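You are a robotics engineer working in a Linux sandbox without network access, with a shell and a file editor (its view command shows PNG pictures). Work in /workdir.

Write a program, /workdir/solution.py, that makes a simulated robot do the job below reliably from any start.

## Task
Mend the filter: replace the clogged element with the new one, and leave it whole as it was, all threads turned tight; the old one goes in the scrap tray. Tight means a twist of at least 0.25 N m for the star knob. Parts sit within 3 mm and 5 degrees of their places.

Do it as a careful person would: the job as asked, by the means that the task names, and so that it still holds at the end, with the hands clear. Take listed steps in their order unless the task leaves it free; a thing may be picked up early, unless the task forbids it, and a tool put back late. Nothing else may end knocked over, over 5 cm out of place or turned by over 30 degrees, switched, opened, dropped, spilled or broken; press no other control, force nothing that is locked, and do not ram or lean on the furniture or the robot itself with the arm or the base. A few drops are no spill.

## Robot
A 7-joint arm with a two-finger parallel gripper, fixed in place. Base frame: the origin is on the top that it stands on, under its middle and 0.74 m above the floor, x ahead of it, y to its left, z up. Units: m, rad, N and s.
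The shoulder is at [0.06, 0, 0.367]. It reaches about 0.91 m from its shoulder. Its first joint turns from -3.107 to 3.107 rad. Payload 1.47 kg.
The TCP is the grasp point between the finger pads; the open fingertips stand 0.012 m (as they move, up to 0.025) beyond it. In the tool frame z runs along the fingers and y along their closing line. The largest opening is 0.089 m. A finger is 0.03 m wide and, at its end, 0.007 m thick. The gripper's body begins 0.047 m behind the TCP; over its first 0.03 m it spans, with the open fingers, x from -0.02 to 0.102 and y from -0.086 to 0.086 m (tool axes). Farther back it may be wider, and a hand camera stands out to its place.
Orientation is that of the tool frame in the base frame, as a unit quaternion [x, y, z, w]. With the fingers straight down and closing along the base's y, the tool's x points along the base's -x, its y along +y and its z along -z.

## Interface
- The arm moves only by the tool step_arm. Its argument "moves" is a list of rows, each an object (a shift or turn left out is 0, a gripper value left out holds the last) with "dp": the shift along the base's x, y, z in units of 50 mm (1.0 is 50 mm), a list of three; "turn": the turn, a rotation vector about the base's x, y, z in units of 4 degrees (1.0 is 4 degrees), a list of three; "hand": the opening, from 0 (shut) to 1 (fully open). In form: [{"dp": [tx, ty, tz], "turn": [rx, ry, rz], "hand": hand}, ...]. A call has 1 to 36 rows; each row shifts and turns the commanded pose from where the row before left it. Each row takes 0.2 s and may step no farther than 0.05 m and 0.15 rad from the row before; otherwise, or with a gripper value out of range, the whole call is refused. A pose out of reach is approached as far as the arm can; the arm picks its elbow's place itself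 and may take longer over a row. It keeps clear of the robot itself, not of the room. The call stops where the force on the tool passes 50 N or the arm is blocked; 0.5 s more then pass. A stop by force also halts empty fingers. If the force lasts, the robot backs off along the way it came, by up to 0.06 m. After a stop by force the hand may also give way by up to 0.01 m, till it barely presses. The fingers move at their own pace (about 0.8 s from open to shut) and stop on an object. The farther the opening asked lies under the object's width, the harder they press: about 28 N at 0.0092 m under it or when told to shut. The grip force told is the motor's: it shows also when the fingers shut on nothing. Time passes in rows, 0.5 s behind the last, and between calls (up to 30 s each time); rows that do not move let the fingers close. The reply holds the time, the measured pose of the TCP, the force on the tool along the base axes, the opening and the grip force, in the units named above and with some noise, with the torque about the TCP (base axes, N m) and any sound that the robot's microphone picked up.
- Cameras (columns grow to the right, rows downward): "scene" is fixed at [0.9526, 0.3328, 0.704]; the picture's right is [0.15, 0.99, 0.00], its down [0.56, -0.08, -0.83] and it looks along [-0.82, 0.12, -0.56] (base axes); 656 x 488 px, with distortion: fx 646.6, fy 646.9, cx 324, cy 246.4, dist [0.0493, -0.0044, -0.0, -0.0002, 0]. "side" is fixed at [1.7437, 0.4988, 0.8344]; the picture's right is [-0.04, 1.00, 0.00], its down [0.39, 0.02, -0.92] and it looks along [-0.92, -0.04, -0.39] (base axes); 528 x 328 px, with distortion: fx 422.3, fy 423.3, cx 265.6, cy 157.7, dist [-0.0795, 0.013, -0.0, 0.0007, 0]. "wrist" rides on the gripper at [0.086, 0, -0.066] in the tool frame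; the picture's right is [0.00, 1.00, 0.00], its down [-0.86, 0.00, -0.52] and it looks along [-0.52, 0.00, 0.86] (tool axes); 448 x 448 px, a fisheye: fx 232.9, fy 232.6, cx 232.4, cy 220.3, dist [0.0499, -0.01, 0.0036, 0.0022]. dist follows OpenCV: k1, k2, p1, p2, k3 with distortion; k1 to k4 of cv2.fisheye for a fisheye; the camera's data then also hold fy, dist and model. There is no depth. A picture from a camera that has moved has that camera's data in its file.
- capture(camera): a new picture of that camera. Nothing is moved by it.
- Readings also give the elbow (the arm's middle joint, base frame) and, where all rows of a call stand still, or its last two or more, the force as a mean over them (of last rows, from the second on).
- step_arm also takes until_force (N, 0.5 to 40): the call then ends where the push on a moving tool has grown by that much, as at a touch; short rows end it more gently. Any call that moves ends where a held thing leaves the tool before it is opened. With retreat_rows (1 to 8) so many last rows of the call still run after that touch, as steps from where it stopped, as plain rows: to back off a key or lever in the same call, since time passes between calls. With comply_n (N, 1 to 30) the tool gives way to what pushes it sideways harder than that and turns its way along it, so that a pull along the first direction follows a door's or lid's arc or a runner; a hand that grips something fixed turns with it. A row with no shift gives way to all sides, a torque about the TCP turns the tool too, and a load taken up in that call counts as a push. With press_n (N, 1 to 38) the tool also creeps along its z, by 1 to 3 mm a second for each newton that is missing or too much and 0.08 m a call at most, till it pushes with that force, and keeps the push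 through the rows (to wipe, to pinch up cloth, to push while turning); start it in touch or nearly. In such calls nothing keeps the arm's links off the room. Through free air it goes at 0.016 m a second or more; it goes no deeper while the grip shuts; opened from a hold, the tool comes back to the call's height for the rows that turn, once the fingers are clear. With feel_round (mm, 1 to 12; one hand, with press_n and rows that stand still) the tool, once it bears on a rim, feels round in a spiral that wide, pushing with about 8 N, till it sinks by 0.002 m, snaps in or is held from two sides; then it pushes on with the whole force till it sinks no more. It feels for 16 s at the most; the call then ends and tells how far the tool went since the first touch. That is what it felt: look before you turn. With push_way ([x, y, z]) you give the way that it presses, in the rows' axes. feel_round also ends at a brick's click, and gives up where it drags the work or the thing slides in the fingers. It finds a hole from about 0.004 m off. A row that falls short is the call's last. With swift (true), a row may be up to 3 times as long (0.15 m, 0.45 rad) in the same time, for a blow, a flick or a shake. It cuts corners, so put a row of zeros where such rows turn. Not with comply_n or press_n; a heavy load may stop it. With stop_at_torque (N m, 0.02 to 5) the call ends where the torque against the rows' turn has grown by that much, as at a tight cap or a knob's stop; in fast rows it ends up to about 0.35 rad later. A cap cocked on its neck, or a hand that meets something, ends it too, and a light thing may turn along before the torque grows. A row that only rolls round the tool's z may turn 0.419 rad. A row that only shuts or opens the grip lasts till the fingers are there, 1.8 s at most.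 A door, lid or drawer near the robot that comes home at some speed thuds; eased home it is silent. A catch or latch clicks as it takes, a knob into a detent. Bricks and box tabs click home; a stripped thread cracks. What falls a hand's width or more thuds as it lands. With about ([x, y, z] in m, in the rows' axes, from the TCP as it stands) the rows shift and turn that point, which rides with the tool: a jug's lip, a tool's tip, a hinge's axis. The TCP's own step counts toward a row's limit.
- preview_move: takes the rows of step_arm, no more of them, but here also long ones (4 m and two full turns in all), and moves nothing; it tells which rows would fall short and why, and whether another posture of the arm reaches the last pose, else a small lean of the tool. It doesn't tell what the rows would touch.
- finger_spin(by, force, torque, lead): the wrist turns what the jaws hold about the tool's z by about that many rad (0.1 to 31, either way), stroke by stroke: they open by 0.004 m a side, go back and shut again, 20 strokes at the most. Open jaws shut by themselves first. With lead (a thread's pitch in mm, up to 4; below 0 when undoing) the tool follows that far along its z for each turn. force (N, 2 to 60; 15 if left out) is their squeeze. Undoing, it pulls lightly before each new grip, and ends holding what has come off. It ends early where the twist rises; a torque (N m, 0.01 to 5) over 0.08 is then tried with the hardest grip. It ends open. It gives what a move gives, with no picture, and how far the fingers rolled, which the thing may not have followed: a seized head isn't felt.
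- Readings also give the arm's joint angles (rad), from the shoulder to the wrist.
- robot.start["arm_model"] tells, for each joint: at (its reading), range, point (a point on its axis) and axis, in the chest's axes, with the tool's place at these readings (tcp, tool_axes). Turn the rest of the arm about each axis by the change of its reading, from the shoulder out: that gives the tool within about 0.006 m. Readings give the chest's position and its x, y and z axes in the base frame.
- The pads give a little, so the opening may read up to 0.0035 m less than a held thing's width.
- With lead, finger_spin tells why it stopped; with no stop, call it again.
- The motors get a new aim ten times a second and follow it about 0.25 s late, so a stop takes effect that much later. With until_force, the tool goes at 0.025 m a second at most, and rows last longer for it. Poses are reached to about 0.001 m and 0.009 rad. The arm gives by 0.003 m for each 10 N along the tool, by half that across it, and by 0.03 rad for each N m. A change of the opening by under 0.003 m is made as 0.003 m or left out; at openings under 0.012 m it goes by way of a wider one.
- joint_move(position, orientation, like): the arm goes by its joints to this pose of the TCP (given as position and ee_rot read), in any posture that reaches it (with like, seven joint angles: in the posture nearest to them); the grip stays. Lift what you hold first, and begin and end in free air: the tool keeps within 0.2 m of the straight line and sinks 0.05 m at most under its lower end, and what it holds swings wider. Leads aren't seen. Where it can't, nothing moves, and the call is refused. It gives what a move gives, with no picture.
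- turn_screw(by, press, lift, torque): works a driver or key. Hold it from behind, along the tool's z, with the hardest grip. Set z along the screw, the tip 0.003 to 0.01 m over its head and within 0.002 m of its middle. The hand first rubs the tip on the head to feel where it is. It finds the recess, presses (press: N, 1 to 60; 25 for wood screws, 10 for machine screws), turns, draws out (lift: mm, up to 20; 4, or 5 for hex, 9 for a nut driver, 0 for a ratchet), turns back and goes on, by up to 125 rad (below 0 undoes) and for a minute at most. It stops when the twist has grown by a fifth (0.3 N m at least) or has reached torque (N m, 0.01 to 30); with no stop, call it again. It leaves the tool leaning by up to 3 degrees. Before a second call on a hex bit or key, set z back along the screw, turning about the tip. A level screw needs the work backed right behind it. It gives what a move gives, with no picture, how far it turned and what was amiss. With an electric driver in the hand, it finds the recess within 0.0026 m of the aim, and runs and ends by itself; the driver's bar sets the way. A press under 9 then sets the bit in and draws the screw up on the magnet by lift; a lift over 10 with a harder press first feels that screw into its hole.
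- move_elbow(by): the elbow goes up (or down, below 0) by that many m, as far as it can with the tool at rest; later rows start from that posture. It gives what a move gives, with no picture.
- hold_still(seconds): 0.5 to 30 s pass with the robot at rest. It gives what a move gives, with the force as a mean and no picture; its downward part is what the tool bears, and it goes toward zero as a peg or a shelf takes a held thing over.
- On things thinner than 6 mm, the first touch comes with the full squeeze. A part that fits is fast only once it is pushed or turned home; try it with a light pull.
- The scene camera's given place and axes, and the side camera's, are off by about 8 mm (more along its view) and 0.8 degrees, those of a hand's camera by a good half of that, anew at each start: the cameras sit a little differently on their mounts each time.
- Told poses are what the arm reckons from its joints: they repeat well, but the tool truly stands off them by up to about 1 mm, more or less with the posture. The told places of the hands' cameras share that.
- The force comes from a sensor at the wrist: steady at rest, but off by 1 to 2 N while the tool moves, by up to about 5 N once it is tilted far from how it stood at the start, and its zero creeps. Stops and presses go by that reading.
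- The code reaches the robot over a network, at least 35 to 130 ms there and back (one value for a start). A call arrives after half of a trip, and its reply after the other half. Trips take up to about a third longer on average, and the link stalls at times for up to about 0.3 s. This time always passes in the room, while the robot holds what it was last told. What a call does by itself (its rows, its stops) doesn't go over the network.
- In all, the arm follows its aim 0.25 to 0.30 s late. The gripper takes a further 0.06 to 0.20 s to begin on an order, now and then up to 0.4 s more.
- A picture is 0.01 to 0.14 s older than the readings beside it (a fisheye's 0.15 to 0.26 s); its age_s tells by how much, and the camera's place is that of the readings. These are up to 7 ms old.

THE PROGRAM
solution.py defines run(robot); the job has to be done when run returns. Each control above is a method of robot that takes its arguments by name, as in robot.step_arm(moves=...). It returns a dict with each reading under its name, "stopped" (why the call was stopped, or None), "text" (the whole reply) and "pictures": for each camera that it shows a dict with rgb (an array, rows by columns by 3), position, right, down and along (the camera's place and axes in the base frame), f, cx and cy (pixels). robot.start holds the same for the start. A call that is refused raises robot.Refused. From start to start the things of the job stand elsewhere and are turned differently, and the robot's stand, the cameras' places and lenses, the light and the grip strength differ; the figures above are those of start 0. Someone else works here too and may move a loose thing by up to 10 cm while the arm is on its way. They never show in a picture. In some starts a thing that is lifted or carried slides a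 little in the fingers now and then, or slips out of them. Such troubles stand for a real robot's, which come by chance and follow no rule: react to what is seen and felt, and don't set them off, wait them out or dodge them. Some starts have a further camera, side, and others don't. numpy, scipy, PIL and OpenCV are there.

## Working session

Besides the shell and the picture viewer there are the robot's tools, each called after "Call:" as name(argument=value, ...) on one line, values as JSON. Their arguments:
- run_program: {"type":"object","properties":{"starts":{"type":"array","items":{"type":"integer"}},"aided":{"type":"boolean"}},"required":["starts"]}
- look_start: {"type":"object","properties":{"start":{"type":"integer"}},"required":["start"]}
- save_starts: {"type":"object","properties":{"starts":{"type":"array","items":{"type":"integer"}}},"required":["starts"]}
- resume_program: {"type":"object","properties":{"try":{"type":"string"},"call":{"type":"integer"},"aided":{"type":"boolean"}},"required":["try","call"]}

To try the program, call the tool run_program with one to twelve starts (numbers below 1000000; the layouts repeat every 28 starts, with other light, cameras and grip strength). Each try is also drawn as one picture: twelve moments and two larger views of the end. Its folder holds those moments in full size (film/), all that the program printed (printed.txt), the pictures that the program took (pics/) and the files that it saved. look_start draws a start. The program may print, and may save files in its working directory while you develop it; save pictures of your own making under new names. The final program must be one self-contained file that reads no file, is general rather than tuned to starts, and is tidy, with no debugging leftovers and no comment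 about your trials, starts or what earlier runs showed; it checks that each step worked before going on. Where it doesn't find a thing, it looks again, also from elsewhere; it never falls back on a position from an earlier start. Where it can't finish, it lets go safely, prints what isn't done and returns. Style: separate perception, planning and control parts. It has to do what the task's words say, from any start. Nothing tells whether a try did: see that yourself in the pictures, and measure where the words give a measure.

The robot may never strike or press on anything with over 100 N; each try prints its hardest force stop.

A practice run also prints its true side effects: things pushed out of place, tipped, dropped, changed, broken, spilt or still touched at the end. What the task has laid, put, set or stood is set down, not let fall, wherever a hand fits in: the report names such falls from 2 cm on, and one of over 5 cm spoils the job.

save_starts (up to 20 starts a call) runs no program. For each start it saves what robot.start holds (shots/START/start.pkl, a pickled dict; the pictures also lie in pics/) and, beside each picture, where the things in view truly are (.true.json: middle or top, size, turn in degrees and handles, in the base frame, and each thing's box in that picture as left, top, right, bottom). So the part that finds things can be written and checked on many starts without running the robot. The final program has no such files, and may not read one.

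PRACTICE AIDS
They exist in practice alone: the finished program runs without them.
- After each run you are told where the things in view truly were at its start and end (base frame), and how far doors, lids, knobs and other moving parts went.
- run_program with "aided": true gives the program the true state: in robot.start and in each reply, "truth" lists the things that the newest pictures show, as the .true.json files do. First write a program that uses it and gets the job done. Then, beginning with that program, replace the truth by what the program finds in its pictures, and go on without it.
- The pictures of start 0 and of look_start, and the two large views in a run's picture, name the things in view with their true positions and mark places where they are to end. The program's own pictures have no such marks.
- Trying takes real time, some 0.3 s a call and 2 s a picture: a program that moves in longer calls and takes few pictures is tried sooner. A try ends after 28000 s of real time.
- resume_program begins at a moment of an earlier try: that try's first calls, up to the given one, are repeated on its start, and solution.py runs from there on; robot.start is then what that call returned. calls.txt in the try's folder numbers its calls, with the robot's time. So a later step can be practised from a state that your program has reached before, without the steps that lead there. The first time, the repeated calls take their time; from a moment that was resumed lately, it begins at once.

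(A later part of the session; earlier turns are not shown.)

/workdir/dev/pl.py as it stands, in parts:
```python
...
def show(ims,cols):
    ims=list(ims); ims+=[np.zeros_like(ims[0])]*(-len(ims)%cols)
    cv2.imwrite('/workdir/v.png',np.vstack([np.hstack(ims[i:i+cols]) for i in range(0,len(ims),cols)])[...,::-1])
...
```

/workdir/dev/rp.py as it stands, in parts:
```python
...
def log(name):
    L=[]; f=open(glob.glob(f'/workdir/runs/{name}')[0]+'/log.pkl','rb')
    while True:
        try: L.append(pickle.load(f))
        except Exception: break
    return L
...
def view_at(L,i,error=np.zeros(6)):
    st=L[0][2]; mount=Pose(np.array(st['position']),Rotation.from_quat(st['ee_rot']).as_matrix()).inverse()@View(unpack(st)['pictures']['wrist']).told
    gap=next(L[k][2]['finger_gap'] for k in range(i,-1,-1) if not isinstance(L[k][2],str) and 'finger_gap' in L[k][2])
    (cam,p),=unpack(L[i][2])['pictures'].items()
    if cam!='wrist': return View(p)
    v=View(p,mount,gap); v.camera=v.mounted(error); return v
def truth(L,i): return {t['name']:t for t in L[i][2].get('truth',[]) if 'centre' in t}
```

Call:
resume_program(try="023_start113", call=172, aided=true)

```text
start 113: the program ran to its end; ended at 361 s after 49 calls; force stops 0; side effects: cf knob is still touched; picture: runs/025_start113/film.png
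truly, at the start (base frame, m): new element middle [0.178, -0.686, 0.04], turned -46.0 degrees; filter bowl middle [0.23, -0.55, 0.092], turned -90.0 degrees; star knob middle [0.23, -0.55, 0.156], turned -90.0 degrees; scrap tray top [0.25, -0.33, 0.004], turned -90.0 degrees; scrap tray middle [0.25, -0.33, 0.018], turned -90.0 degrees
truly, at the end (base frame, m): filter bowl middle [0.231, -0.551, 0.092], turned -90.0 degrees; star knob middle [0.23, -0.55, 0.164], turned 147.0 degrees; clogged element middle [0.251, -0.334, 0.044], turned -77.0 degrees; scrap tray top [0.25, -0.33, 0.004], turned -90.0 degrees; scrap tray middle [0.25, -0.33, 0.018], turned -90.0 degrees; coolant filter leaflet middle [0.603, -0.427, 0.133], turned -97.0 degrees
0 0 - [0.4 0.1] [-0.1  2.1 -0.4] (0, 0.154)
0 1 - [ 0.4 -0.2] [ 0.2  0.2 -3.8] (0, 0.152)
0 -1 - [ 0.6 -0. ] [ 0.7 -0.2  0.4] (0, 0.152)
   held False
1 0 - [-0.1 -0.4] [-0.3 -0.4 -0.4] (6, 0.15)
-1 0 - [-1.2 -0.4] [-0.3 -0.2  0.4] (0, 0.152)
   held False
0 1.6 - [ 0.  -0.3] [-1.4  2.8  0.9] (0, 0.151)
   held True
```

```bash
cd /workdir && python3 - <<'E'
exec(open('/workdir/dev/rp.py').read())
ims=[]
for n in ('023_start118','023_start120'):
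    L=log(n); print(truth(L,len(L)-1)['filter bowl'])
    W=[i for i in range(len(L)) if L[i][0]=='capture'][-4:]
    ims+=[view_at(L,i).rgb[20:340,64:384].astype(np.uint8) for i in W]
show(ims,4)
L=log('023_start118')
for i in range(153,165): t=truth(L,i).get('filter bowl'); print(i,L[i][2].get('time'),t and (t['centre'],t['yaw'],t['tilt']),end=' | ')
print(L[154][2]['text'][:600])
E
```

```text
{'name': 'filter bowl', 'centre': [0.385, 0.302, 0.029], 'size': [0.058, 0.058, 0.104], 'yaw': 56.0, 'tilt': 90, 'foot_top_z': [-0.012, 0.07]}
{'name': 'filter bowl', 'centre': [0.439, 0.409, 0.098], 'size': [0.058, 0.058, 0.104], 'yaw': 42.0, 'tilt': 3, 'foot_top_z': [0.044, 0.151]}
153 271.9 ([0.327, 0.341, 0.052], 26.0, 0) | 154 273.6 ([0.385, 0.302, 0.029], 56.0, 90) | 155 274.4 ([0.385, 0.302, 0.029], 56.0, 90) | 156 279.4 ([0.385, 0.302, 0.029], 56.0, 90) | 157 280.6 ([0.385, 0.302, 0.029], 56.0, 90) | 158 None ([0.385, 0.302, 0.029], 56.0, 90) | 159 282.4 ([0.385, 0.302, 0.029], 56.0, 90) | 160 None ([0.385, 0.302, 0.029], 56.0, 90) | 161 284.3 ([0.385, 0.302, 0.029], 56.0, 90) | 162 None ([0.385, 0.302, 0.029], 56.0, 90) | 163 286.2 ([0.385, 0.302, 0.029], 56.0, 90) | 164 None ([0.385, 0.302, 0.029], 56.0, 90) | time: 273.6
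position: [0.324, 0.3445, 0.2544]
ee_rot: [0.897, 0.442, 0.001, 0.0]
contact_force: [-0.3, -0.2, 0.5]
torque: [0.03, -0.04, 0.0]
finger_gap: 0.0
grasp_force: 22.2
joint angles: [0.787, -0.026, 0.131, 2.293, 0.002, 0.873, 0.002]
elbow: [0.0868, 0.036, 0.6612]
joints allow a turn about the tool's z of: [2.967, -2.967]
chest position: [-0.0001, -0.0001, 0.3671]
chest axes: [[1.0, 0.0, 0.0], [0.0, 1.0, 0.0], [0.0, 0.0, 1.0]]
stopped in row 5: the held thing left the tool; the commanded pose is now the measured one
```

View /workdir/v.png

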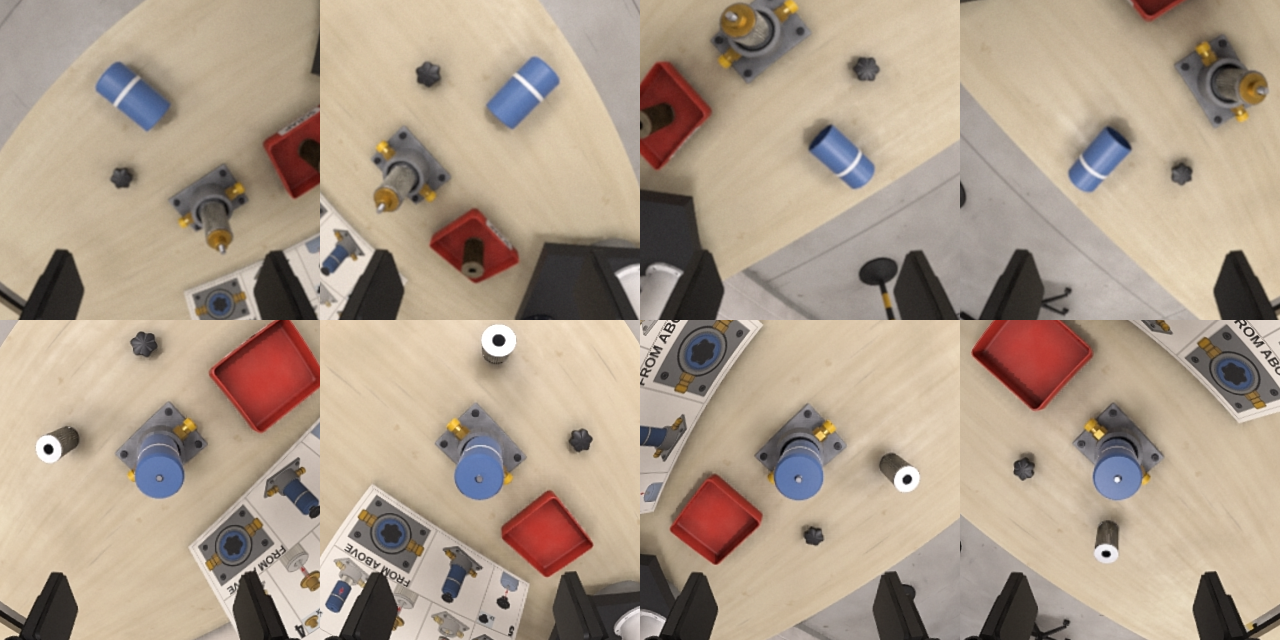

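```bash
cd /workdir && wc -l src/* dev/*.py && cat src/a_head.py src/b_models.py
```

```text
   78 src/a_head.py
  126 src/b_models.py
  229 src/c_view.py
  176 src/d_find.py
  218 src/e_plan.py
  111 src/f_arm.py
  364 src/g_job.py
   19 dev/ax.py
   37 dev/base.py
    6 dev/build.py
   21 dev/c1.py
   28 dev/c2.py
   14 dev/c3.py
   16 dev/c4.py
   14 dev/c5.py
   14 dev/calls.py
   39 dev/logger.py
   12 dev/mont.py
   29 dev/pl.py
   40 dev/rp.py
   21 dev/slides.py
   18 dev/sv.py
   20 dev/t1.py
    6 dev/t2.py
    7 dev/t3.py
   11 dev/t4.py
   31 dev/t5.py
   14 dev/t6.py
   11 dev/t7.py
    8 dev/t8.py
    6 dev/t9.py
 1744 total
"""Replace the clogged element of a coolant filter.

The filter is a stack on a threaded rod: element, brass cap, bowl, star knob.
The file has four parts: models of the things, perception, planning, control.
"""
from dataclasses import dataclass, field, replace
from itertools import islice

import cv2
import numpy as np
from scipy import ndimage
from scipy.optimize import least_squares, minimize
from scipy.spatial.transform import Rotation

UP = np.array([0.0, 0.0, 1.0])


class Trouble(Exception):
    """A step could not be finished."""


def unit(v):
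    return v / np.maximum(np.linalg.norm(v, axis=-1, keepdims=True), 1e-12)


def rot(vector):
    return Rotation.from_rotvec(vector).as_matrix()


def rotvec(matrix):
    return Rotation.from_matrix(matrix).as_rotvec()


def wrap(angle, period=2 * np.pi):
    return (angle + period / 2) % period - period / 2


def heading(angle):
    return np.array([np.cos(angle), np.sin(angle), 0.0])


def at(xy, z):
    return np.array([xy[0], xy[1], z], float)


@dataclass(frozen=True)
class Pose:
    """A place and axes. A part's origin is the middle of its foot, its z the bore."""
    p: np.ndarray
    R: np.ndarray = field(default_factory=lambda: np.eye(3))

    def __matmul__(self, other):
        return Pose(self.p + self.R @ other.p, self.R @ other.R)

    def inverse(self):
        return Pose(-self.R.T @ self.p, self.R.T)

    def to_outer(self, points):
        return np.asarray(points) @ self.R.T + self.p

    def to_inner(self, points):
        return (np.asarray(points) - self.p) @ self.R

    def shifted(self, by):
        return Pose(self.p + by, self.R)

    @property
    def axis(self):
        return self.R[:, 2]

    @property
    def tilt(self):
        return float(np.arccos(np.clip(self.R[2, 2], -1, 1)))

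    @property
    def yaw(self):
        return float(np.arctan2(self.R[1, 0], self.R[0, 0]))


# ---------------------------------------------------------------------------
# Models of the things
# ---------------------------------------------------------------------------

@dataclass(frozen=True)
class Part:
    """A turned part: its outline and the edges that show on it."""
    name: str
    colour: str
    profile: tuple          # (z, radius) from the foot to the top
    rims: tuple             # (z, radius, cue, side): circles that show as edges
    walls: tuple            # (z from, z to, radius): cylinders that show in outline
    grip_z: float           # the TCP's height above its foot in a grip from above
    pinch_z: float          # the height on it at which the pads press
    grip_width: float
    seat_z: float           # height of its foot in the assembled filter
    rests: tuple            # tilts in which it can lie when it has fallen
    lobe_depth: float = 0.0

    @property
    def height(self):
        return self.profile[-1][0]

    @property
    def radius(self):
        return max(r for _, r in self.profile)

    def lobed(self, radius, angle):
        """The radius at that angle; only the widest rings carry the six lobes."""
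        depth = self.lobe_depth * (radius > 0.7 * self.radius)
        return radius - depth * (1 - np.cos(6 * angle)) / 2

    def contains(self, points, margin=0.0):
        """Which points (in the part's frame) lie deeper in it than the margin."""
        z = points[..., 2]
        radius = np.interp(z, *zip(*self.profile))
        radius = self.lobed(radius, np.arctan2(points[..., 1], points[..., 0]))
        inside = np.hypot(points[..., 0], points[..., 1]) < radius - margin
        return inside & (z > margin) & (z < self.height - margin)

    def ring(self, z, radius, count):
        angle = np.arange(count) * 2 * np.pi / count
        r = self.lobed(np.full(count, radius), angle)
        return np.stack([r * np.cos(angle), r * np.sin(angle), np.full(count, z)], -1)

    def hull(self):
        return np.vstack([self.ring(z, radius, 12) for z, radius in self.profile])

    def resting(self, tilt, turn=0.0):
        """Its pose on the bench, with its middle over the origin and its top leaning towards `turn`."""
        R = rot(turn * UP) @ rot([0, tilt, 0]) @ rot(np.pi / 6 * UP)
        return Pose(at(-R[:, 2] * self.height / 2, -(self.hull() @ R.T)[:, 2].min()), R)


KNOB = Part("star knob", "dark",
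            profile=((0, 0.010), (0.0119, 0.010), (0.012, 0.020), (0.0228, 0.0202), (0.0247, 0.004)),
            rims=((0.012, 0.020, "dark", "outline"), (0.0228, 0.0202, "dark", "outline")),
            walls=(), grip_z=0.029, pinch_z=0.017, grip_width=0.039, seat_z=0.144,
            rests=(1.01, np.pi / 2, np.pi), lobe_depth=0.004)
ROUND_KNOB = replace(KNOB, lobe_depth=0.0, profile=tuple((z, min(r, 0.0185)) for z, r in KNOB.profile),
                     rims=tuple((z, 0.0185, cue, side) for z, _, cue, side in KNOB.rims))
KNOB_TURNS = np.radians([0, 20, 40])
BOWL = Part("filter bowl", "blue",
            profile=((0, 0.029), (0.0995, 0.029), (0.104, 0.026)),
            rims=((0.104, 0.026, "blue", "outline"), (0.0995, 0.029, "blue", "outline"),
                  (0.0594, 0.029, "dark", "below"), (0.0654, 0.029, "dark", "above")),
            walls=((0.016, 0.056, 0.029), (0.069, 0.099, 0.029)),
            grip_z=0.086, pinch_z=0.080, grip_width=0.058, seat_z=0.040, rests=(np.pi / 2, np.pi))
CAP = Part("brass cap", "brass",
           profile=((0, 0.019), (0.004, 0.019), (0.0041, 0.010), (0.019, 0.010)),
           rims=((0.0, 0.019, "brass", "outline"), (0.004, 0.019, "brass", "outline"),
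                 (0.019, 0.010, "brass", "outline"), (0.019, 0.0046, "dark", "inside")),
           walls=(), grip_z=0.031, pinch_z=0.013, grip_width=0.020, seat_z=0.120, rests=(2.11, np.pi))
NEW = Part("new element", "grey",
           profile=((0, 0.022), (0.080, 0.022)),
           rims=((0.080, 0.022, "grey", "outline"), (0.0, 0.022, "dark", "outline"),
                 (0.080, 0.008, "dark", "inside")),
           walls=(), grip_z=0.072, pinch_z=0.064, grip_width=0.044, seat_z=0.040, rests=(np.pi / 2,))
OLD = replace(NEW, name="clogged element", colour="dark",
              rims=((0.080, 0.022, "any", "outline"), (0.0, 0.022, "dark", "outline"),
                    (0.080, 0.008, "dark", "inside")),
              walls=((0.014, 0.074, 0.0215),))

ROD_TOP = 0.152
PITCH = 0.00125
BASE_RADIUS, BASE_HEIGHT = 0.078, 0.052
TRAY_SIZE, TRAY_FLOOR = np.array([0.160, 0.130, 0.035]), 0.004
LEAFLET_SIZE = np.array([0.420, 0.193, 0.265])
LEAFLET_FACE = np.array([[-0.21, 0, 0], [0.21, 0, 0], [0.21, 0.135, 0.265], [-0.21, 0.135, 0.265]])


def box(xs, ys, zs):
    return np.array([[x, y, z] for x in xs for y in ys for z in zs], float)


def fingertip_reach(gap):
    """How far the fingertips stand beyond the TCP at that opening."""
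    return float(np.interp(gap, [0, 0.02, 0.04, 0.06, 0.075, 0.089],
                           [0.025, 0.025, 0.0235, 0.0205, 0.017, 0.012]))


def gripper_outline(gap):
    """Blocks (tool frame) that cover what the wrist camera sees of the gripper."""
    tip, pad = fingertip_reach(gap), gap / 2
    blocks = [box((-0.022, 0.022), (-0.07, -0.02, 0.02, 0.07), (-0.07, -0.040))]
    for side in (-1, 1):
        blocks.append(box((-0.018, 0.018), (side * (pad - 0.001), side * (pad + 0.012)), (-0.06, tip + 0.003)))
        blocks.append(box((-0.020, 0.020), (side * (pad + 0.004), side * (pad + 0.024)), (-0.06, tip - 0.02)))
        blocks.append(box((-0.020, 0.020), (side * (pad + 0.004), side * 0.09), (-0.06, tip - 0.042)))
    return blocks


def gripper_points(gap):
    """Points (tool frame) on the fingers, body, camera and wrist."""
    tip, pad, span = fingertip_reach(gap), gap / 2, np.linspace
    points = [box((-0.02, 0, 0.02), span(-0.05, 0.05, 5), (-0.047,)),
              box((-0.04, 0.04), span(-0.05, 0.05, 5), (-0.085, -0.12, -0.16, -0.21, -0.26)),
              box((-0.066,), (-0.025, 0, 0.025), (-0.085, -0.11, -0.14)),
              box((0.07, 0.087, 0.104), (-0.02, 0, 0.02), (-0.05, -0.075, -0.1))]
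    for side in (-1, 1):
        points += [box((-0.015, 0, 0.015), (side * pad, side * (pad + 0.008)), (tip, tip - 0.015)),
                   box((-0.016, 0.016), (side * (pad + 0.018),), (tip - 0.03,)),
                   box((-0.018, 0.018), (side * (pad + 0.025), side * (pad + 0.042)), (tip - 0.058, tip - 0.09))]
    return np.vstack(points)
```

```bash
cd /workdir && cat src/c_view.py
```

```text
# ---------------------------------------------------------------------------
# Perception
# ---------------------------------------------------------------------------

def ramp(x, low, high):
    return np.clip((x - low) / (high - low), 0, 1)


class View:
    """A picture with its camera. Colours are taken relative to the bench's wood."""

    def __init__(self, picture, mount=None, gap=None):
        self.rgb = picture["rgb"].astype(np.float32)
        axes = np.array([picture["right"], picture["down"], picture["along"]], float).T
        self.told = Pose(np.array(picture["position"], float), Rotation.from_matrix(axes).as_matrix())
        self.camera = self.told
        self.focal = np.array([picture["f"], picture.get("fy", picture["f"])])
        self.centre = np.array([picture["cx"], picture["cy"]])
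        self.dist = np.array(picture.get("dist", np.zeros(5)), float)
        self.fisheye = picture.get("model") == "fisheye"
        self.tool, self.gap = None if mount is None else self.told @ mount.inverse(), gap
        self.valid = self._valid_pixels()
        self.cues, self.levels = self._colours()

    def mounted(self, error):
        """The camera's pose under a mounting error (shift, then turn, in its own axes)."""
        return self.told @ Pose(error[:3], rot(error[3:]))

    def project(self, points, camera=None):
        c = (camera or self.camera).to_inner(points)
        k, off_axis = self.dist, np.maximum(np.hypot(c[..., 0], c[..., 1]), 1e-9)
        if self.fisheye:
            t = np.arctan2(off_axis, c[..., 2])
            bent = t * (1 + k[0] * t ** 2 + k[1] * t ** 4 + k[2] * t ** 6 + k[3] * t ** 8)
            bent = np.where(t < 1.4, bent, 9.0)
        else:
            t = off_axis / np.maximum(c[..., 2], 1e-6)
            bent = np.where(t < 1.2, t * (1 + k[0] * t ** 2 + k[1] * t ** 4), 9.0)
        return self.centre + self.focal * c[..., :2] * (bent / off_axis)[..., None]

    def sample(self, image, pixels):
        """Bilinear samples of a one- or three-channel image; 0 outside it."""
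        flat = pixels.reshape(-1, 2).astype(np.float32)
        padded = np.resize(flat, (len(flat) // 1024 + 1, 1024, 2))
        values = cv2.remap(image, padded, None, cv2.INTER_LINEAR)
        return values.reshape(-1, *image.shape[2:])[:len(flat)].reshape(pixels.shape[:-1] + image.shape[2:])

    def cue_at(self, cue, points):
        """A colour cue at points of the room, and whether the picture shows them."""
        pixels = self.project(points)
        return self.sample(self.cues[cue], pixels), self.sample(self.valid, pixels) > 0.99

    def _valid_pixels(self):
        """The pixels that show neither the lens's black corners nor the gripper."""
        valid = np.ones(self.rgb.shape[:2], np.uint8)
        if self.fisheye:
            rows, columns = np.indices(valid.shape)
            lit = self.rgb.max(-1) > 12
            far = np.hypot(columns - self.centre[0], rows - self.centre[1]) > 0.9 * self.focal[0]
            valid = cv2.erode((lit | ~far).astype(np.uint8), np.ones((5, 5), np.uint8))
        if self.tool is not None:
            for corners in gripper_outline(self.gap):
                pixels = self.project(self.tool.to_outer(corners))
                cv2.fillConvexPoly(valid, cv2.convexHull(np.round(pixels).astype(np.int32)), 0)
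        return valid.astype(np.float32)

    def _colours(self):
        """For each colour a cue from 0 to 1, and a level that falls across its edges."""
        log = np.log(cv2.GaussianBlur(self.rgb, (0, 0), 0.6) + 8)
        red, blue, light = log[..., 0] - log[..., 1], log[..., 2] - log[..., 1], log[..., 1]
        plain = (self.valid > 0) & (np.abs(red - 0.08) < 0.25) & (np.abs(blue + 0.2) < 0.3) & (light > 4.3)
        if plain.sum() > 500:
            low, high = np.percentile((red - blue)[plain], [62, 90])
            plain &= (red - blue >= low) & (red - blue <= high)
        else:
            plain = self.valid > 0
        red, blue, light = (x - np.median(x[plain]) for x in (red, blue, light))
        cool, glare = blue - red, ramp(light, 0.15, 0.25) * ramp(self.rgb[..., 0], 235, 250)
        cues = {"blue": ramp(cool, 0.36, 0.58),
                "red": ramp(red, 0.4, 0.8),
                "brass": np.maximum(ramp(-blue, 0.15, 0.4) * ramp(-red, -0.6, -0.45), glare),
                "dark": ramp(-light, 0.45, 1.05),
                "grey": ramp(cool, 0.05, 0.12) * ramp(-cool, -0.5, -0.36),
                "wood": ramp(-cool, -0.1, -0.05) * ramp(cool, -0.18, -0.1) * ramp(light, -0.9, -0.6)}
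        cues["dark"] *= 1 - np.maximum(cues["blue"], cues["red"])
        cues["paper"] = cues["grey"] * ramp(light, -0.5, -0.2)
        return cues, {"blue": cool, "grey": cool, "brass": -blue, "dark": -light}


def model_edges(part, pose, view, covers=()):
    """The part's edges that the camera can see: points, tangents and a point on
    the side where the cue is high (all in the part's frame), and the cues."""
    eye = pose.to_inner(view.camera.p)
    points, tangents, inner, cues, outline = [], [], [], [], []

    def add(where, along, towards, cue, in_outline):
        points.append(where), tangents.append(along), inner.append(towards)
        cues.extend([cue] * len(where)), outline.extend([in_outline] * len(where))

    for z, radius, cue, side in part.rims:
        ring = part.ring(z, radius, 72 if radius > 0.015 else 36)
        towards = {"below": ring - 0.001 * UP, "above": ring + 0.001 * UP}.get(side, ring * [0.95, 0.95, 1])
        add(ring, unit(np.roll(ring, -1, 0) - np.roll(ring, 1, 0)), towards, cue, side == "outline")
    for low, high, radius in part.walls:
        if np.hypot(*eye[:2]) > 1.1 * radius:
            spread = np.arccos(radius / np.hypot(*eye[:2]))
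            for angle in np.arctan2(eye[1], eye[0]) + np.array([-spread, spread]):
                line = radius * heading(angle) + np.arange(low, high, 0.003)[:, None] * UP
                add(line, np.tile(UP, (len(line), 1)), line * [0.95, 0.95, 1], part.colour, False)
    points, tangents, inner = np.vstack(points), np.vstack(tangents), np.vstack(inner)
    steps = np.geomspace(0.0008, 0.12, 36)[:, None, None] * unit(eye - points)
    hidden = part.contains(points + steps, 0.00015).any(0)
    hidden |= np.array(outline) & part.contains(points - steps, 0.00015).any(0)
    for other, other_pose in covers:
        hidden |= other.contains(other_pose.to_inner(pose.to_outer(points + steps)), -0.0015).any(0)
    return points[~hidden], tangents[~hidden], inner[~hidden], np.array(cues)[~hidden]


def match_edges(part, pose, view, reach, covers=()):
    """Finds the picture's edge within `reach` pixels of each model edge point.
    Gives the points (part frame), their edge pixels, the normals, and how many were sought."""
    points, tangents, inner, cues = model_edges(part, pose, view, covers)
    pixels = view.project(pose.to_outer(points))
    along = unit(view.project(pose.to_outer(points + 1e-4 * tangents)) - pixels)
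    normals = along[:, ::-1] * [1, -1]
    normals *= np.sign(((pixels - view.project(pose.to_outer(inner))) * normals).sum(1))[:, None]
    offsets = np.arange(-reach - 1.5, reach + 1.6, 0.5)
    lines = pixels[:, None] + offsets[:, None] * normals[:, None]
    shown = view.sample(view.valid, lines[:, np.abs(offsets) <= 2]).min(1) > 0.99
    points, pixels, normals, lines, cues = (x[shown] for x in (points, pixels, normals, lines, cues))
    if len(points) == 0:
        return points, pixels, normals, 0
    slope = ndimage.gaussian_filter1d(view.sample(view.rgb, lines), 1.4, axis=1, order=1, mode="nearest")
    strength = np.linalg.norm(slope, axis=-1)
    fall = np.ones_like(strength)
    for cue in set(cues) - {"any"}:
        values = view.sample(view.levels[cue], lines[cues == cue])
        fall[cues == cue] = ramp(-ndimage.gaussian_filter1d(values, 2, axis=1, order=1, mode="nearest"), 0, 0.015)
    merit = strength * fall * np.exp(-0.5 * (offsets / (reach + 1)) ** 2) * (view.sample(view.valid, lines) > 0.99)
    peaks = (strength[:, 1:-1] >= strength[:, :-2]) & (strength[:, 1:-1] > strength[:, 2:])
    merit = merit[:, 1:-1] * peaks * (np.abs(offsets[1:-1]) <= reach)
    rows, best = np.arange(len(points)), merit.argmax(1) + 1
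    before, top, after = (strength[rows, best + i] for i in (-1, 0, 1))
    found = merit.max(1) > 2.0
    shift = offsets[best] + 0.25 * (after - before) / np.maximum(2 * top - before - after, 1e-6)
    return points[found], (pixels + shift[:, None] * normals)[found], normals[found], len(points)


def edge_errors(view, pose, match, camera=None):
    points, pixels, normals, _ = match
    return ((view.project(pose.to_outer(points), camera) - pixels) * normals).sum(1)


def fit_part(part, pose, views, freedom, reaches=(5, 3, 2, 1.5), covers=()):
    """Moves the pose along the rows of `freedom` (shift and turn about the grip
    point, each scaled to its likely size) till the edges fit the pictures.
    Gives the pose and the share of its edges that the pictures confirm."""
    pivot, freedom = pose.to_outer(part.pinch_z * UP), np.atleast_2d(freedom)

    def moved(x):
        change = x @ freedom
        turn = rot(change[3:])
        return Pose(pivot + change[:3] + turn @ (pose.p - pivot), turn @ pose.R)

    def errors(x):
        return np.concatenate([edge_errors(v, moved(x), m) for v, m in zip(views, matches)] + [0.5 * x])

    x = np.zeros(len(freedom))
    for reach in reaches:
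        matches = [match_edges(part, moved(x), view, reach, covers) for view in views]
        if sum(len(m[0]) for m in matches) < 8:
            return pose, 0.0
        x = least_squares(errors, x, loss="cauchy", f_scale=max(0.4, reach / 4), max_nfev=15).x
    return moved(x), float((np.abs(errors(x)[:-len(x)]) < 0.8).sum() / sum(m[3] for m in matches))


def freedom_on_bench(shift=0.005):
    """Sliding and spinning on a level top."""
    return np.diag([shift, shift, 0, 0, 0, 0.5])[[0, 1, 5]]


def shows_bare(view, place, radius, cue, held):
    """Whether the ground round the place has the cue's colour, as far as the held part leaves it in sight."""
    part, grip = held
    points = place + np.vstack([NEW.ring(0, share * radius, 16) for share in (0.3, 0.65, 1.0)])
    rays = points + np.linspace(0, 1, 60)[:, None, None] * (view.camera.p - points)
    values, shown = view.cue_at(cue, points)
    shown &= ~part.contains((view.tool @ grip).to_inner(rays), -0.005).any(0)
    return bool((values[shown] < 0.4).sum() <= 0.12 * shown.sum())


def calibrate(views, centre):
    """Finds the wrist camera's mounting error, the filter's axis and the knob's turn from
    views taken all round the closed filter. Also gives the share of edges confirmed."""
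    scale = np.array([0.005] * 3 + [0.008] * 3 + [0.03] * 2 + [1.0])

    def state(x):
        x = x * scale
        axis = centre[:2] + x[6:8]
        return x[:6], Pose(at(axis, BOWL.seat_z)), Pose(at(axis, KNOB.seat_z), rot(x[8] * UP))

    def misfit(x, matches):
        error, bowl, knob = state(x)
        return np.concatenate([edge_errors(view, pose, match, view.mounted(error))
                               for view, pair in zip(views, matches) for pose, match in zip((bowl, knob), pair)])

    def errors(x, matches):
        prior = np.repeat(0.25 * x[:6], 150)  # edge errors come in runs, so the prior needs weight
        return np.concatenate([misfit(x, matches), x, prior])

    def refine(x, star, reaches):
        for reach in reaches:
            error, bowl, knob = state(x)
            for view in views:
                view.camera = view.mounted(error)
            matches = [(match_edges(BOWL, bowl, view, reach, [(star, knob)]), match_edges(star, knob, view, reach))
                       for view in views]
            x = least_squares(errors, x, args=(matches,), loss="cauchy", f_scale=max(0.5, reach / 4), max_nfev=15).x
        sought = sum(match[3] for pair in matches for match in pair)
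        return x, float((np.abs(misfit(x, matches)) < 1).sum() / max(1, sought))

    x, _ = refine(np.zeros(9), ROUND_KNOB, (16, 12, 8, 5))
    x, share = max((refine(np.append(x[:8], turn), KNOB, (4, 3, 2, 1.5)) for turn in KNOB_TURNS), key=lambda r: r[1])
    error, _, knob = state(x)
    for view in views:
        view.camera = view.mounted(error)
    return error, knob, share
```

```bash
cd /workdir && cat src/d_find.py
```

```text
def grid(centre, half, step):
    """Points on the bench's plane, in a square round the centre."""
    line = np.arange(-half, half + step / 2, step)
    return at(centre, 0) + np.stack(np.meshgrid(line, line, [0.0], indexing="ij"), -1)[:, :, 0]


def outline_score(view, hull, places, cue):
    """How well the cue fills the hull's outline and ends at it, for the hull shifted
    to each place. Also gives the share of the outline that is in the picture."""
    pixels = view.project(places[:, None] + hull)
    angles = np.arange(10) * np.pi / 5
    ways = np.stack([np.cos(angles), np.sin(angles)], -1)
    rim = np.take_along_axis(pixels, (pixels @ ways.T).argmax(1)[..., None], 1)
    rim = np.concatenate([rim, (rim + np.roll(rim, -1, 1)) / 2], 1)
    ways = np.vstack([ways, unit(ways + np.roll(ways, -1, 0))])
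    middle = rim.mean(1, keepdims=True)
    size = np.linalg.norm(rim - middle, axis=-1).min(1)[:, None, None]
    inside = np.concatenate([middle + share * (rim - middle) for share in (0.35, 0.8)], 1)
    outside = rim + ways * (1.5 + 0.15 * size)

    def mean(samples):
        shown = view.sample(view.valid, samples)
        return (view.sample(view.cues[cue], samples) * shown).sum(1) / (shown.sum(1) + 1), shown.mean(1)

    (filled, shown), (spilt, _) = mean(inside), mean(outside)
    return filled - 0.8 * spilt, shown


def bore_score(view, part, places):
    """How much each place looks like a standing element: a dark bore in a lighter, even ring."""
    top = places[:, None] + part.height * UP
    bore = view.project(top + part.ring(0, 0.004, 5))
    ring = view.project(top + part.ring(0, 0.015, 10))
    around = view.sample(view.levels["dark"], ring)
    contrast = view.sample(view.levels["dark"], bore).mean(1) - around.max(1)
    coloured = sum(view.sample(view.cues[cue], ring).mean(1) for cue in ("blue", "red", "brass"))
    return ramp(contrast, 0, 1.0) * (1 - coloured), view.sample(view.valid, ring).min(1)


def best_places(views, places, look_at, scorer, hidden=None, count=4, apart=0.02):
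    """The best-scoring places, as (score, place). A view counts only where it
    shows the point `look_at` above the place."""
    total, weight = np.zeros(len(places)), np.zeros(len(places))
    for view in views:
        score, shown = scorer(view, places)
        shown = shown * (shown > 0.4)
        if hidden is not None:
            likely = score > 0.1
            shown[likely] *= ~hidden(places[likely] + look_at, view.camera.p)
        total, weight = total + score * shown, weight + shown
    scores, found = total / (weight + 0.3), []
    while len(found) < count and len(scores) and scores.max() > 0.12:
        best = scores.argmax()
        found.append((float(scores[best]), places[best]))
        scores = np.where(np.linalg.norm(places - places[best], axis=1) < apart, -1, scores)
    return found


def showing(views, places, offsets, cue):
    """The places at which some view shows the cue at most of the offsets."""
    places = places.reshape(-1, 3)
    return places[np.max([view.cue_at(cue, places[:, None] + offsets)[0].mean(1) for view in views], 0) > 0.4]


def snap(pose, corners, views, cue, sign=1):
    """Slides and turns the pose on the bench till the cue (times the sign) falls most
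    across the sides of a flat polygon, given by its corners."""
    ends = np.roll(corners, -1, 0)
    points = corners + np.linspace(0.05, 0.95, 14)[:, None, None] * (ends - corners)
    outward = unit((corners + ends) / 2 - corners.mean(0)) * np.array([0.002, 0.005, 0.012])[:, None, None, None]

    def moved(x):
        return pose @ Pose(at(0.01 * x, 0), rot(0.04 * x[2] * UP))

    def cost(x):
        total = 0.0
        for view in views:
            (inner, shown), (outer, also) = (view.cue_at(cue, moved(x).to_outer(points + side * outward)) for side in (-1, 1))
            total += sign * ((outer - inner) * shown * also).sum()
        return total

    return moved(minimize(cost, np.zeros(3), method="Nelder-Mead",
                          options={"initial_simplex": np.eye(4, 3), "xatol": 0.03, "fatol": 1, "maxfev": 150}).x)


def find_filter(views, centre=(0, 0), half=0.9, least=0.3):
    """Likely places of the closed filter, best first: a blue bowl under a dark knob."""
    bowl = BOWL.hull() * [1, 1, 0.88] + (BOWL.seat_z + 0.012) * UP
    knob = KNOB.ring(KNOB.seat_z + 0.018, 0.008, 6)

    def scorer(view, places):
        score, shown = outline_score(view, bowl, places, "blue")
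        return score + 0.3 * view.cue_at("dark", places[:, None] + knob)[0].mean(1), shown

    places = showing(views, grid(centre, half, 0.005), BOWL.ring(0.135, 0.027, 6), "blue")
    return [place for score, place in best_places(views, places, 0.1 * UP, scorer, count=3, apart=0.05) if score > least]


def find_tray(views, centre, half):
    """The red tray's pose, or None."""
    hull = box(*[(-size / 2, size / 2) for size in TRAY_SIZE[:2]], (0, TRAY_SIZE[2]))
    places = showing(views, grid(centre, half, 0.006), CAP.ring(0.02, 0.04, 6), "red")
    found = []
    for R in (rot(turn * UP) for turn in np.arange(12) * np.pi / 12):
        def scorer(view, places):
            return outline_score(view, hull @ R.T, places, "red")
        found += [(score, Pose(place, R)) for score, place in best_places(views, places, 0.02 * UP, scorer, count=1)]
    score, pose = max(found, key=lambda item: item[0], default=(0, None))
    return snap(pose, hull[[1, 3, 7, 5]], views, "red") if score > 0.4 else None


class BenchMap:
    """The bench top seen from above: where its wood is bare, and where paper shows."""
    STEP, HALF = 0.005, 0.6

    def __init__(self, views, centre):
        self.views, self.points = views, grid(centre, self.HALF, self.STEP)
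        wood, shown = map(np.array, zip(*(view.cue_at("wood", self.points) for view in views)))
        paper = np.array([view.cue_at("paper", self.points)[0] for view in views])
        self.seen = shown.any(0)
        self.wood = cv2.medianBlur((wood * shown).max(0), 3)
        self.paper = (paper * shown).sum(0) / np.maximum(shown.sum(0), 1) * (1 - self.wood)
        self.room = ndimage.distance_transform_edt(np.pad(self.wood > 0.5, 1))[1:-1, 1:-1] * self.STEP

    def leaflet(self):
        """The pose of the middle of the leaflet's front edge (its y runs to the back), or None."""
        half = LEAFLET_SIZE[0] / 2
        offsets, best = grid((0, 0), half + 0.04, self.STEP), (0.05, None)
        wood = np.where(self.seen, self.wood, 0.2).astype(np.float32)
        paper = np.where(self.seen, self.paper, 0.3).astype(np.float32)

        def mean(image, mask):
            return np.maximum(cv2.filter2D(image, -1, (mask / mask.sum()).astype(np.float32),
                                           borderType=cv2.BORDER_CONSTANT), 0)

        for R in (rot(turn * UP) for turn in np.radians(np.arange(0, 360, 3))):
            x, y, _ = np.moveaxis(offsets @ R, -1, 0)
            across, front = np.abs(x) < half, (y > 0.002) & (y < 0.03)
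            score = mean(wood, across & (y < 0) & (y > -0.02)) * mean(paper, across & (y > 0) & (y < 0.025))
            score *= mean(1 - wood, across & (y > 0) & (y < 0.12))
            for side in (-1, 1):
                score *= mean(wood, (side * x > half + 0.008) & (side * x < half + 0.04) & front)
            score *= (self.points - self.points.mean((0, 1))) @ R[:, 1] > 0  # it faces the filter
            if score.max() > best[0]:
                best = (score.max(), Pose(self.points[np.unravel_index(score.argmax(), score.shape)], R))
        return best[1] and snap(best[1], LEAFLET_FACE, self.views, "wood", -1)


def fit_standing(part, place, views, covers=()):
    """Fits a part that stands upright near that place. Gives its pose and the share confirmed."""
    turns = KNOB_TURNS if part.lobe_depth else (0.0,)
    fits = [fit_part(part, Pose(place, rot(turn * UP)), views, freedom_on_bench(), (7, 4, 2, 1.5), covers)
            for turn in turns]
    return max(fits, key=lambda fit: fit[1])


def find_standing(part, views, centre, half, hidden, floor=0.0):
    """The pose of the part where it stands upright in that square, or None."""
    if part in (NEW, OLD):
        places = showing(views, grid(centre, half, 0.002) + floor * UP, [part.height * UP], "dark")

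        def scorer(view, places):
            return bore_score(view, part, places)
    else:
        places = showing(views, grid(centre, half, 0.003) + floor * UP,
                         part.ring(0.8 * part.height, 0.4 * part.radius, 5), part.colour)

        def scorer(view, places):
            return outline_score(view, part.hull(), places, part.colour)
    close = [view for view in views if view.fisheye]
    places = [place for _, place in best_places(views, places, part.height * UP, scorer, hidden)]
    fits = [fit_standing(part, place, close) for place in places + [at(centre, floor)]]
    pose, share = max(fits, key=lambda fit: fit[1], default=(None, 0))
    return pose if share > 0.55 else None
```

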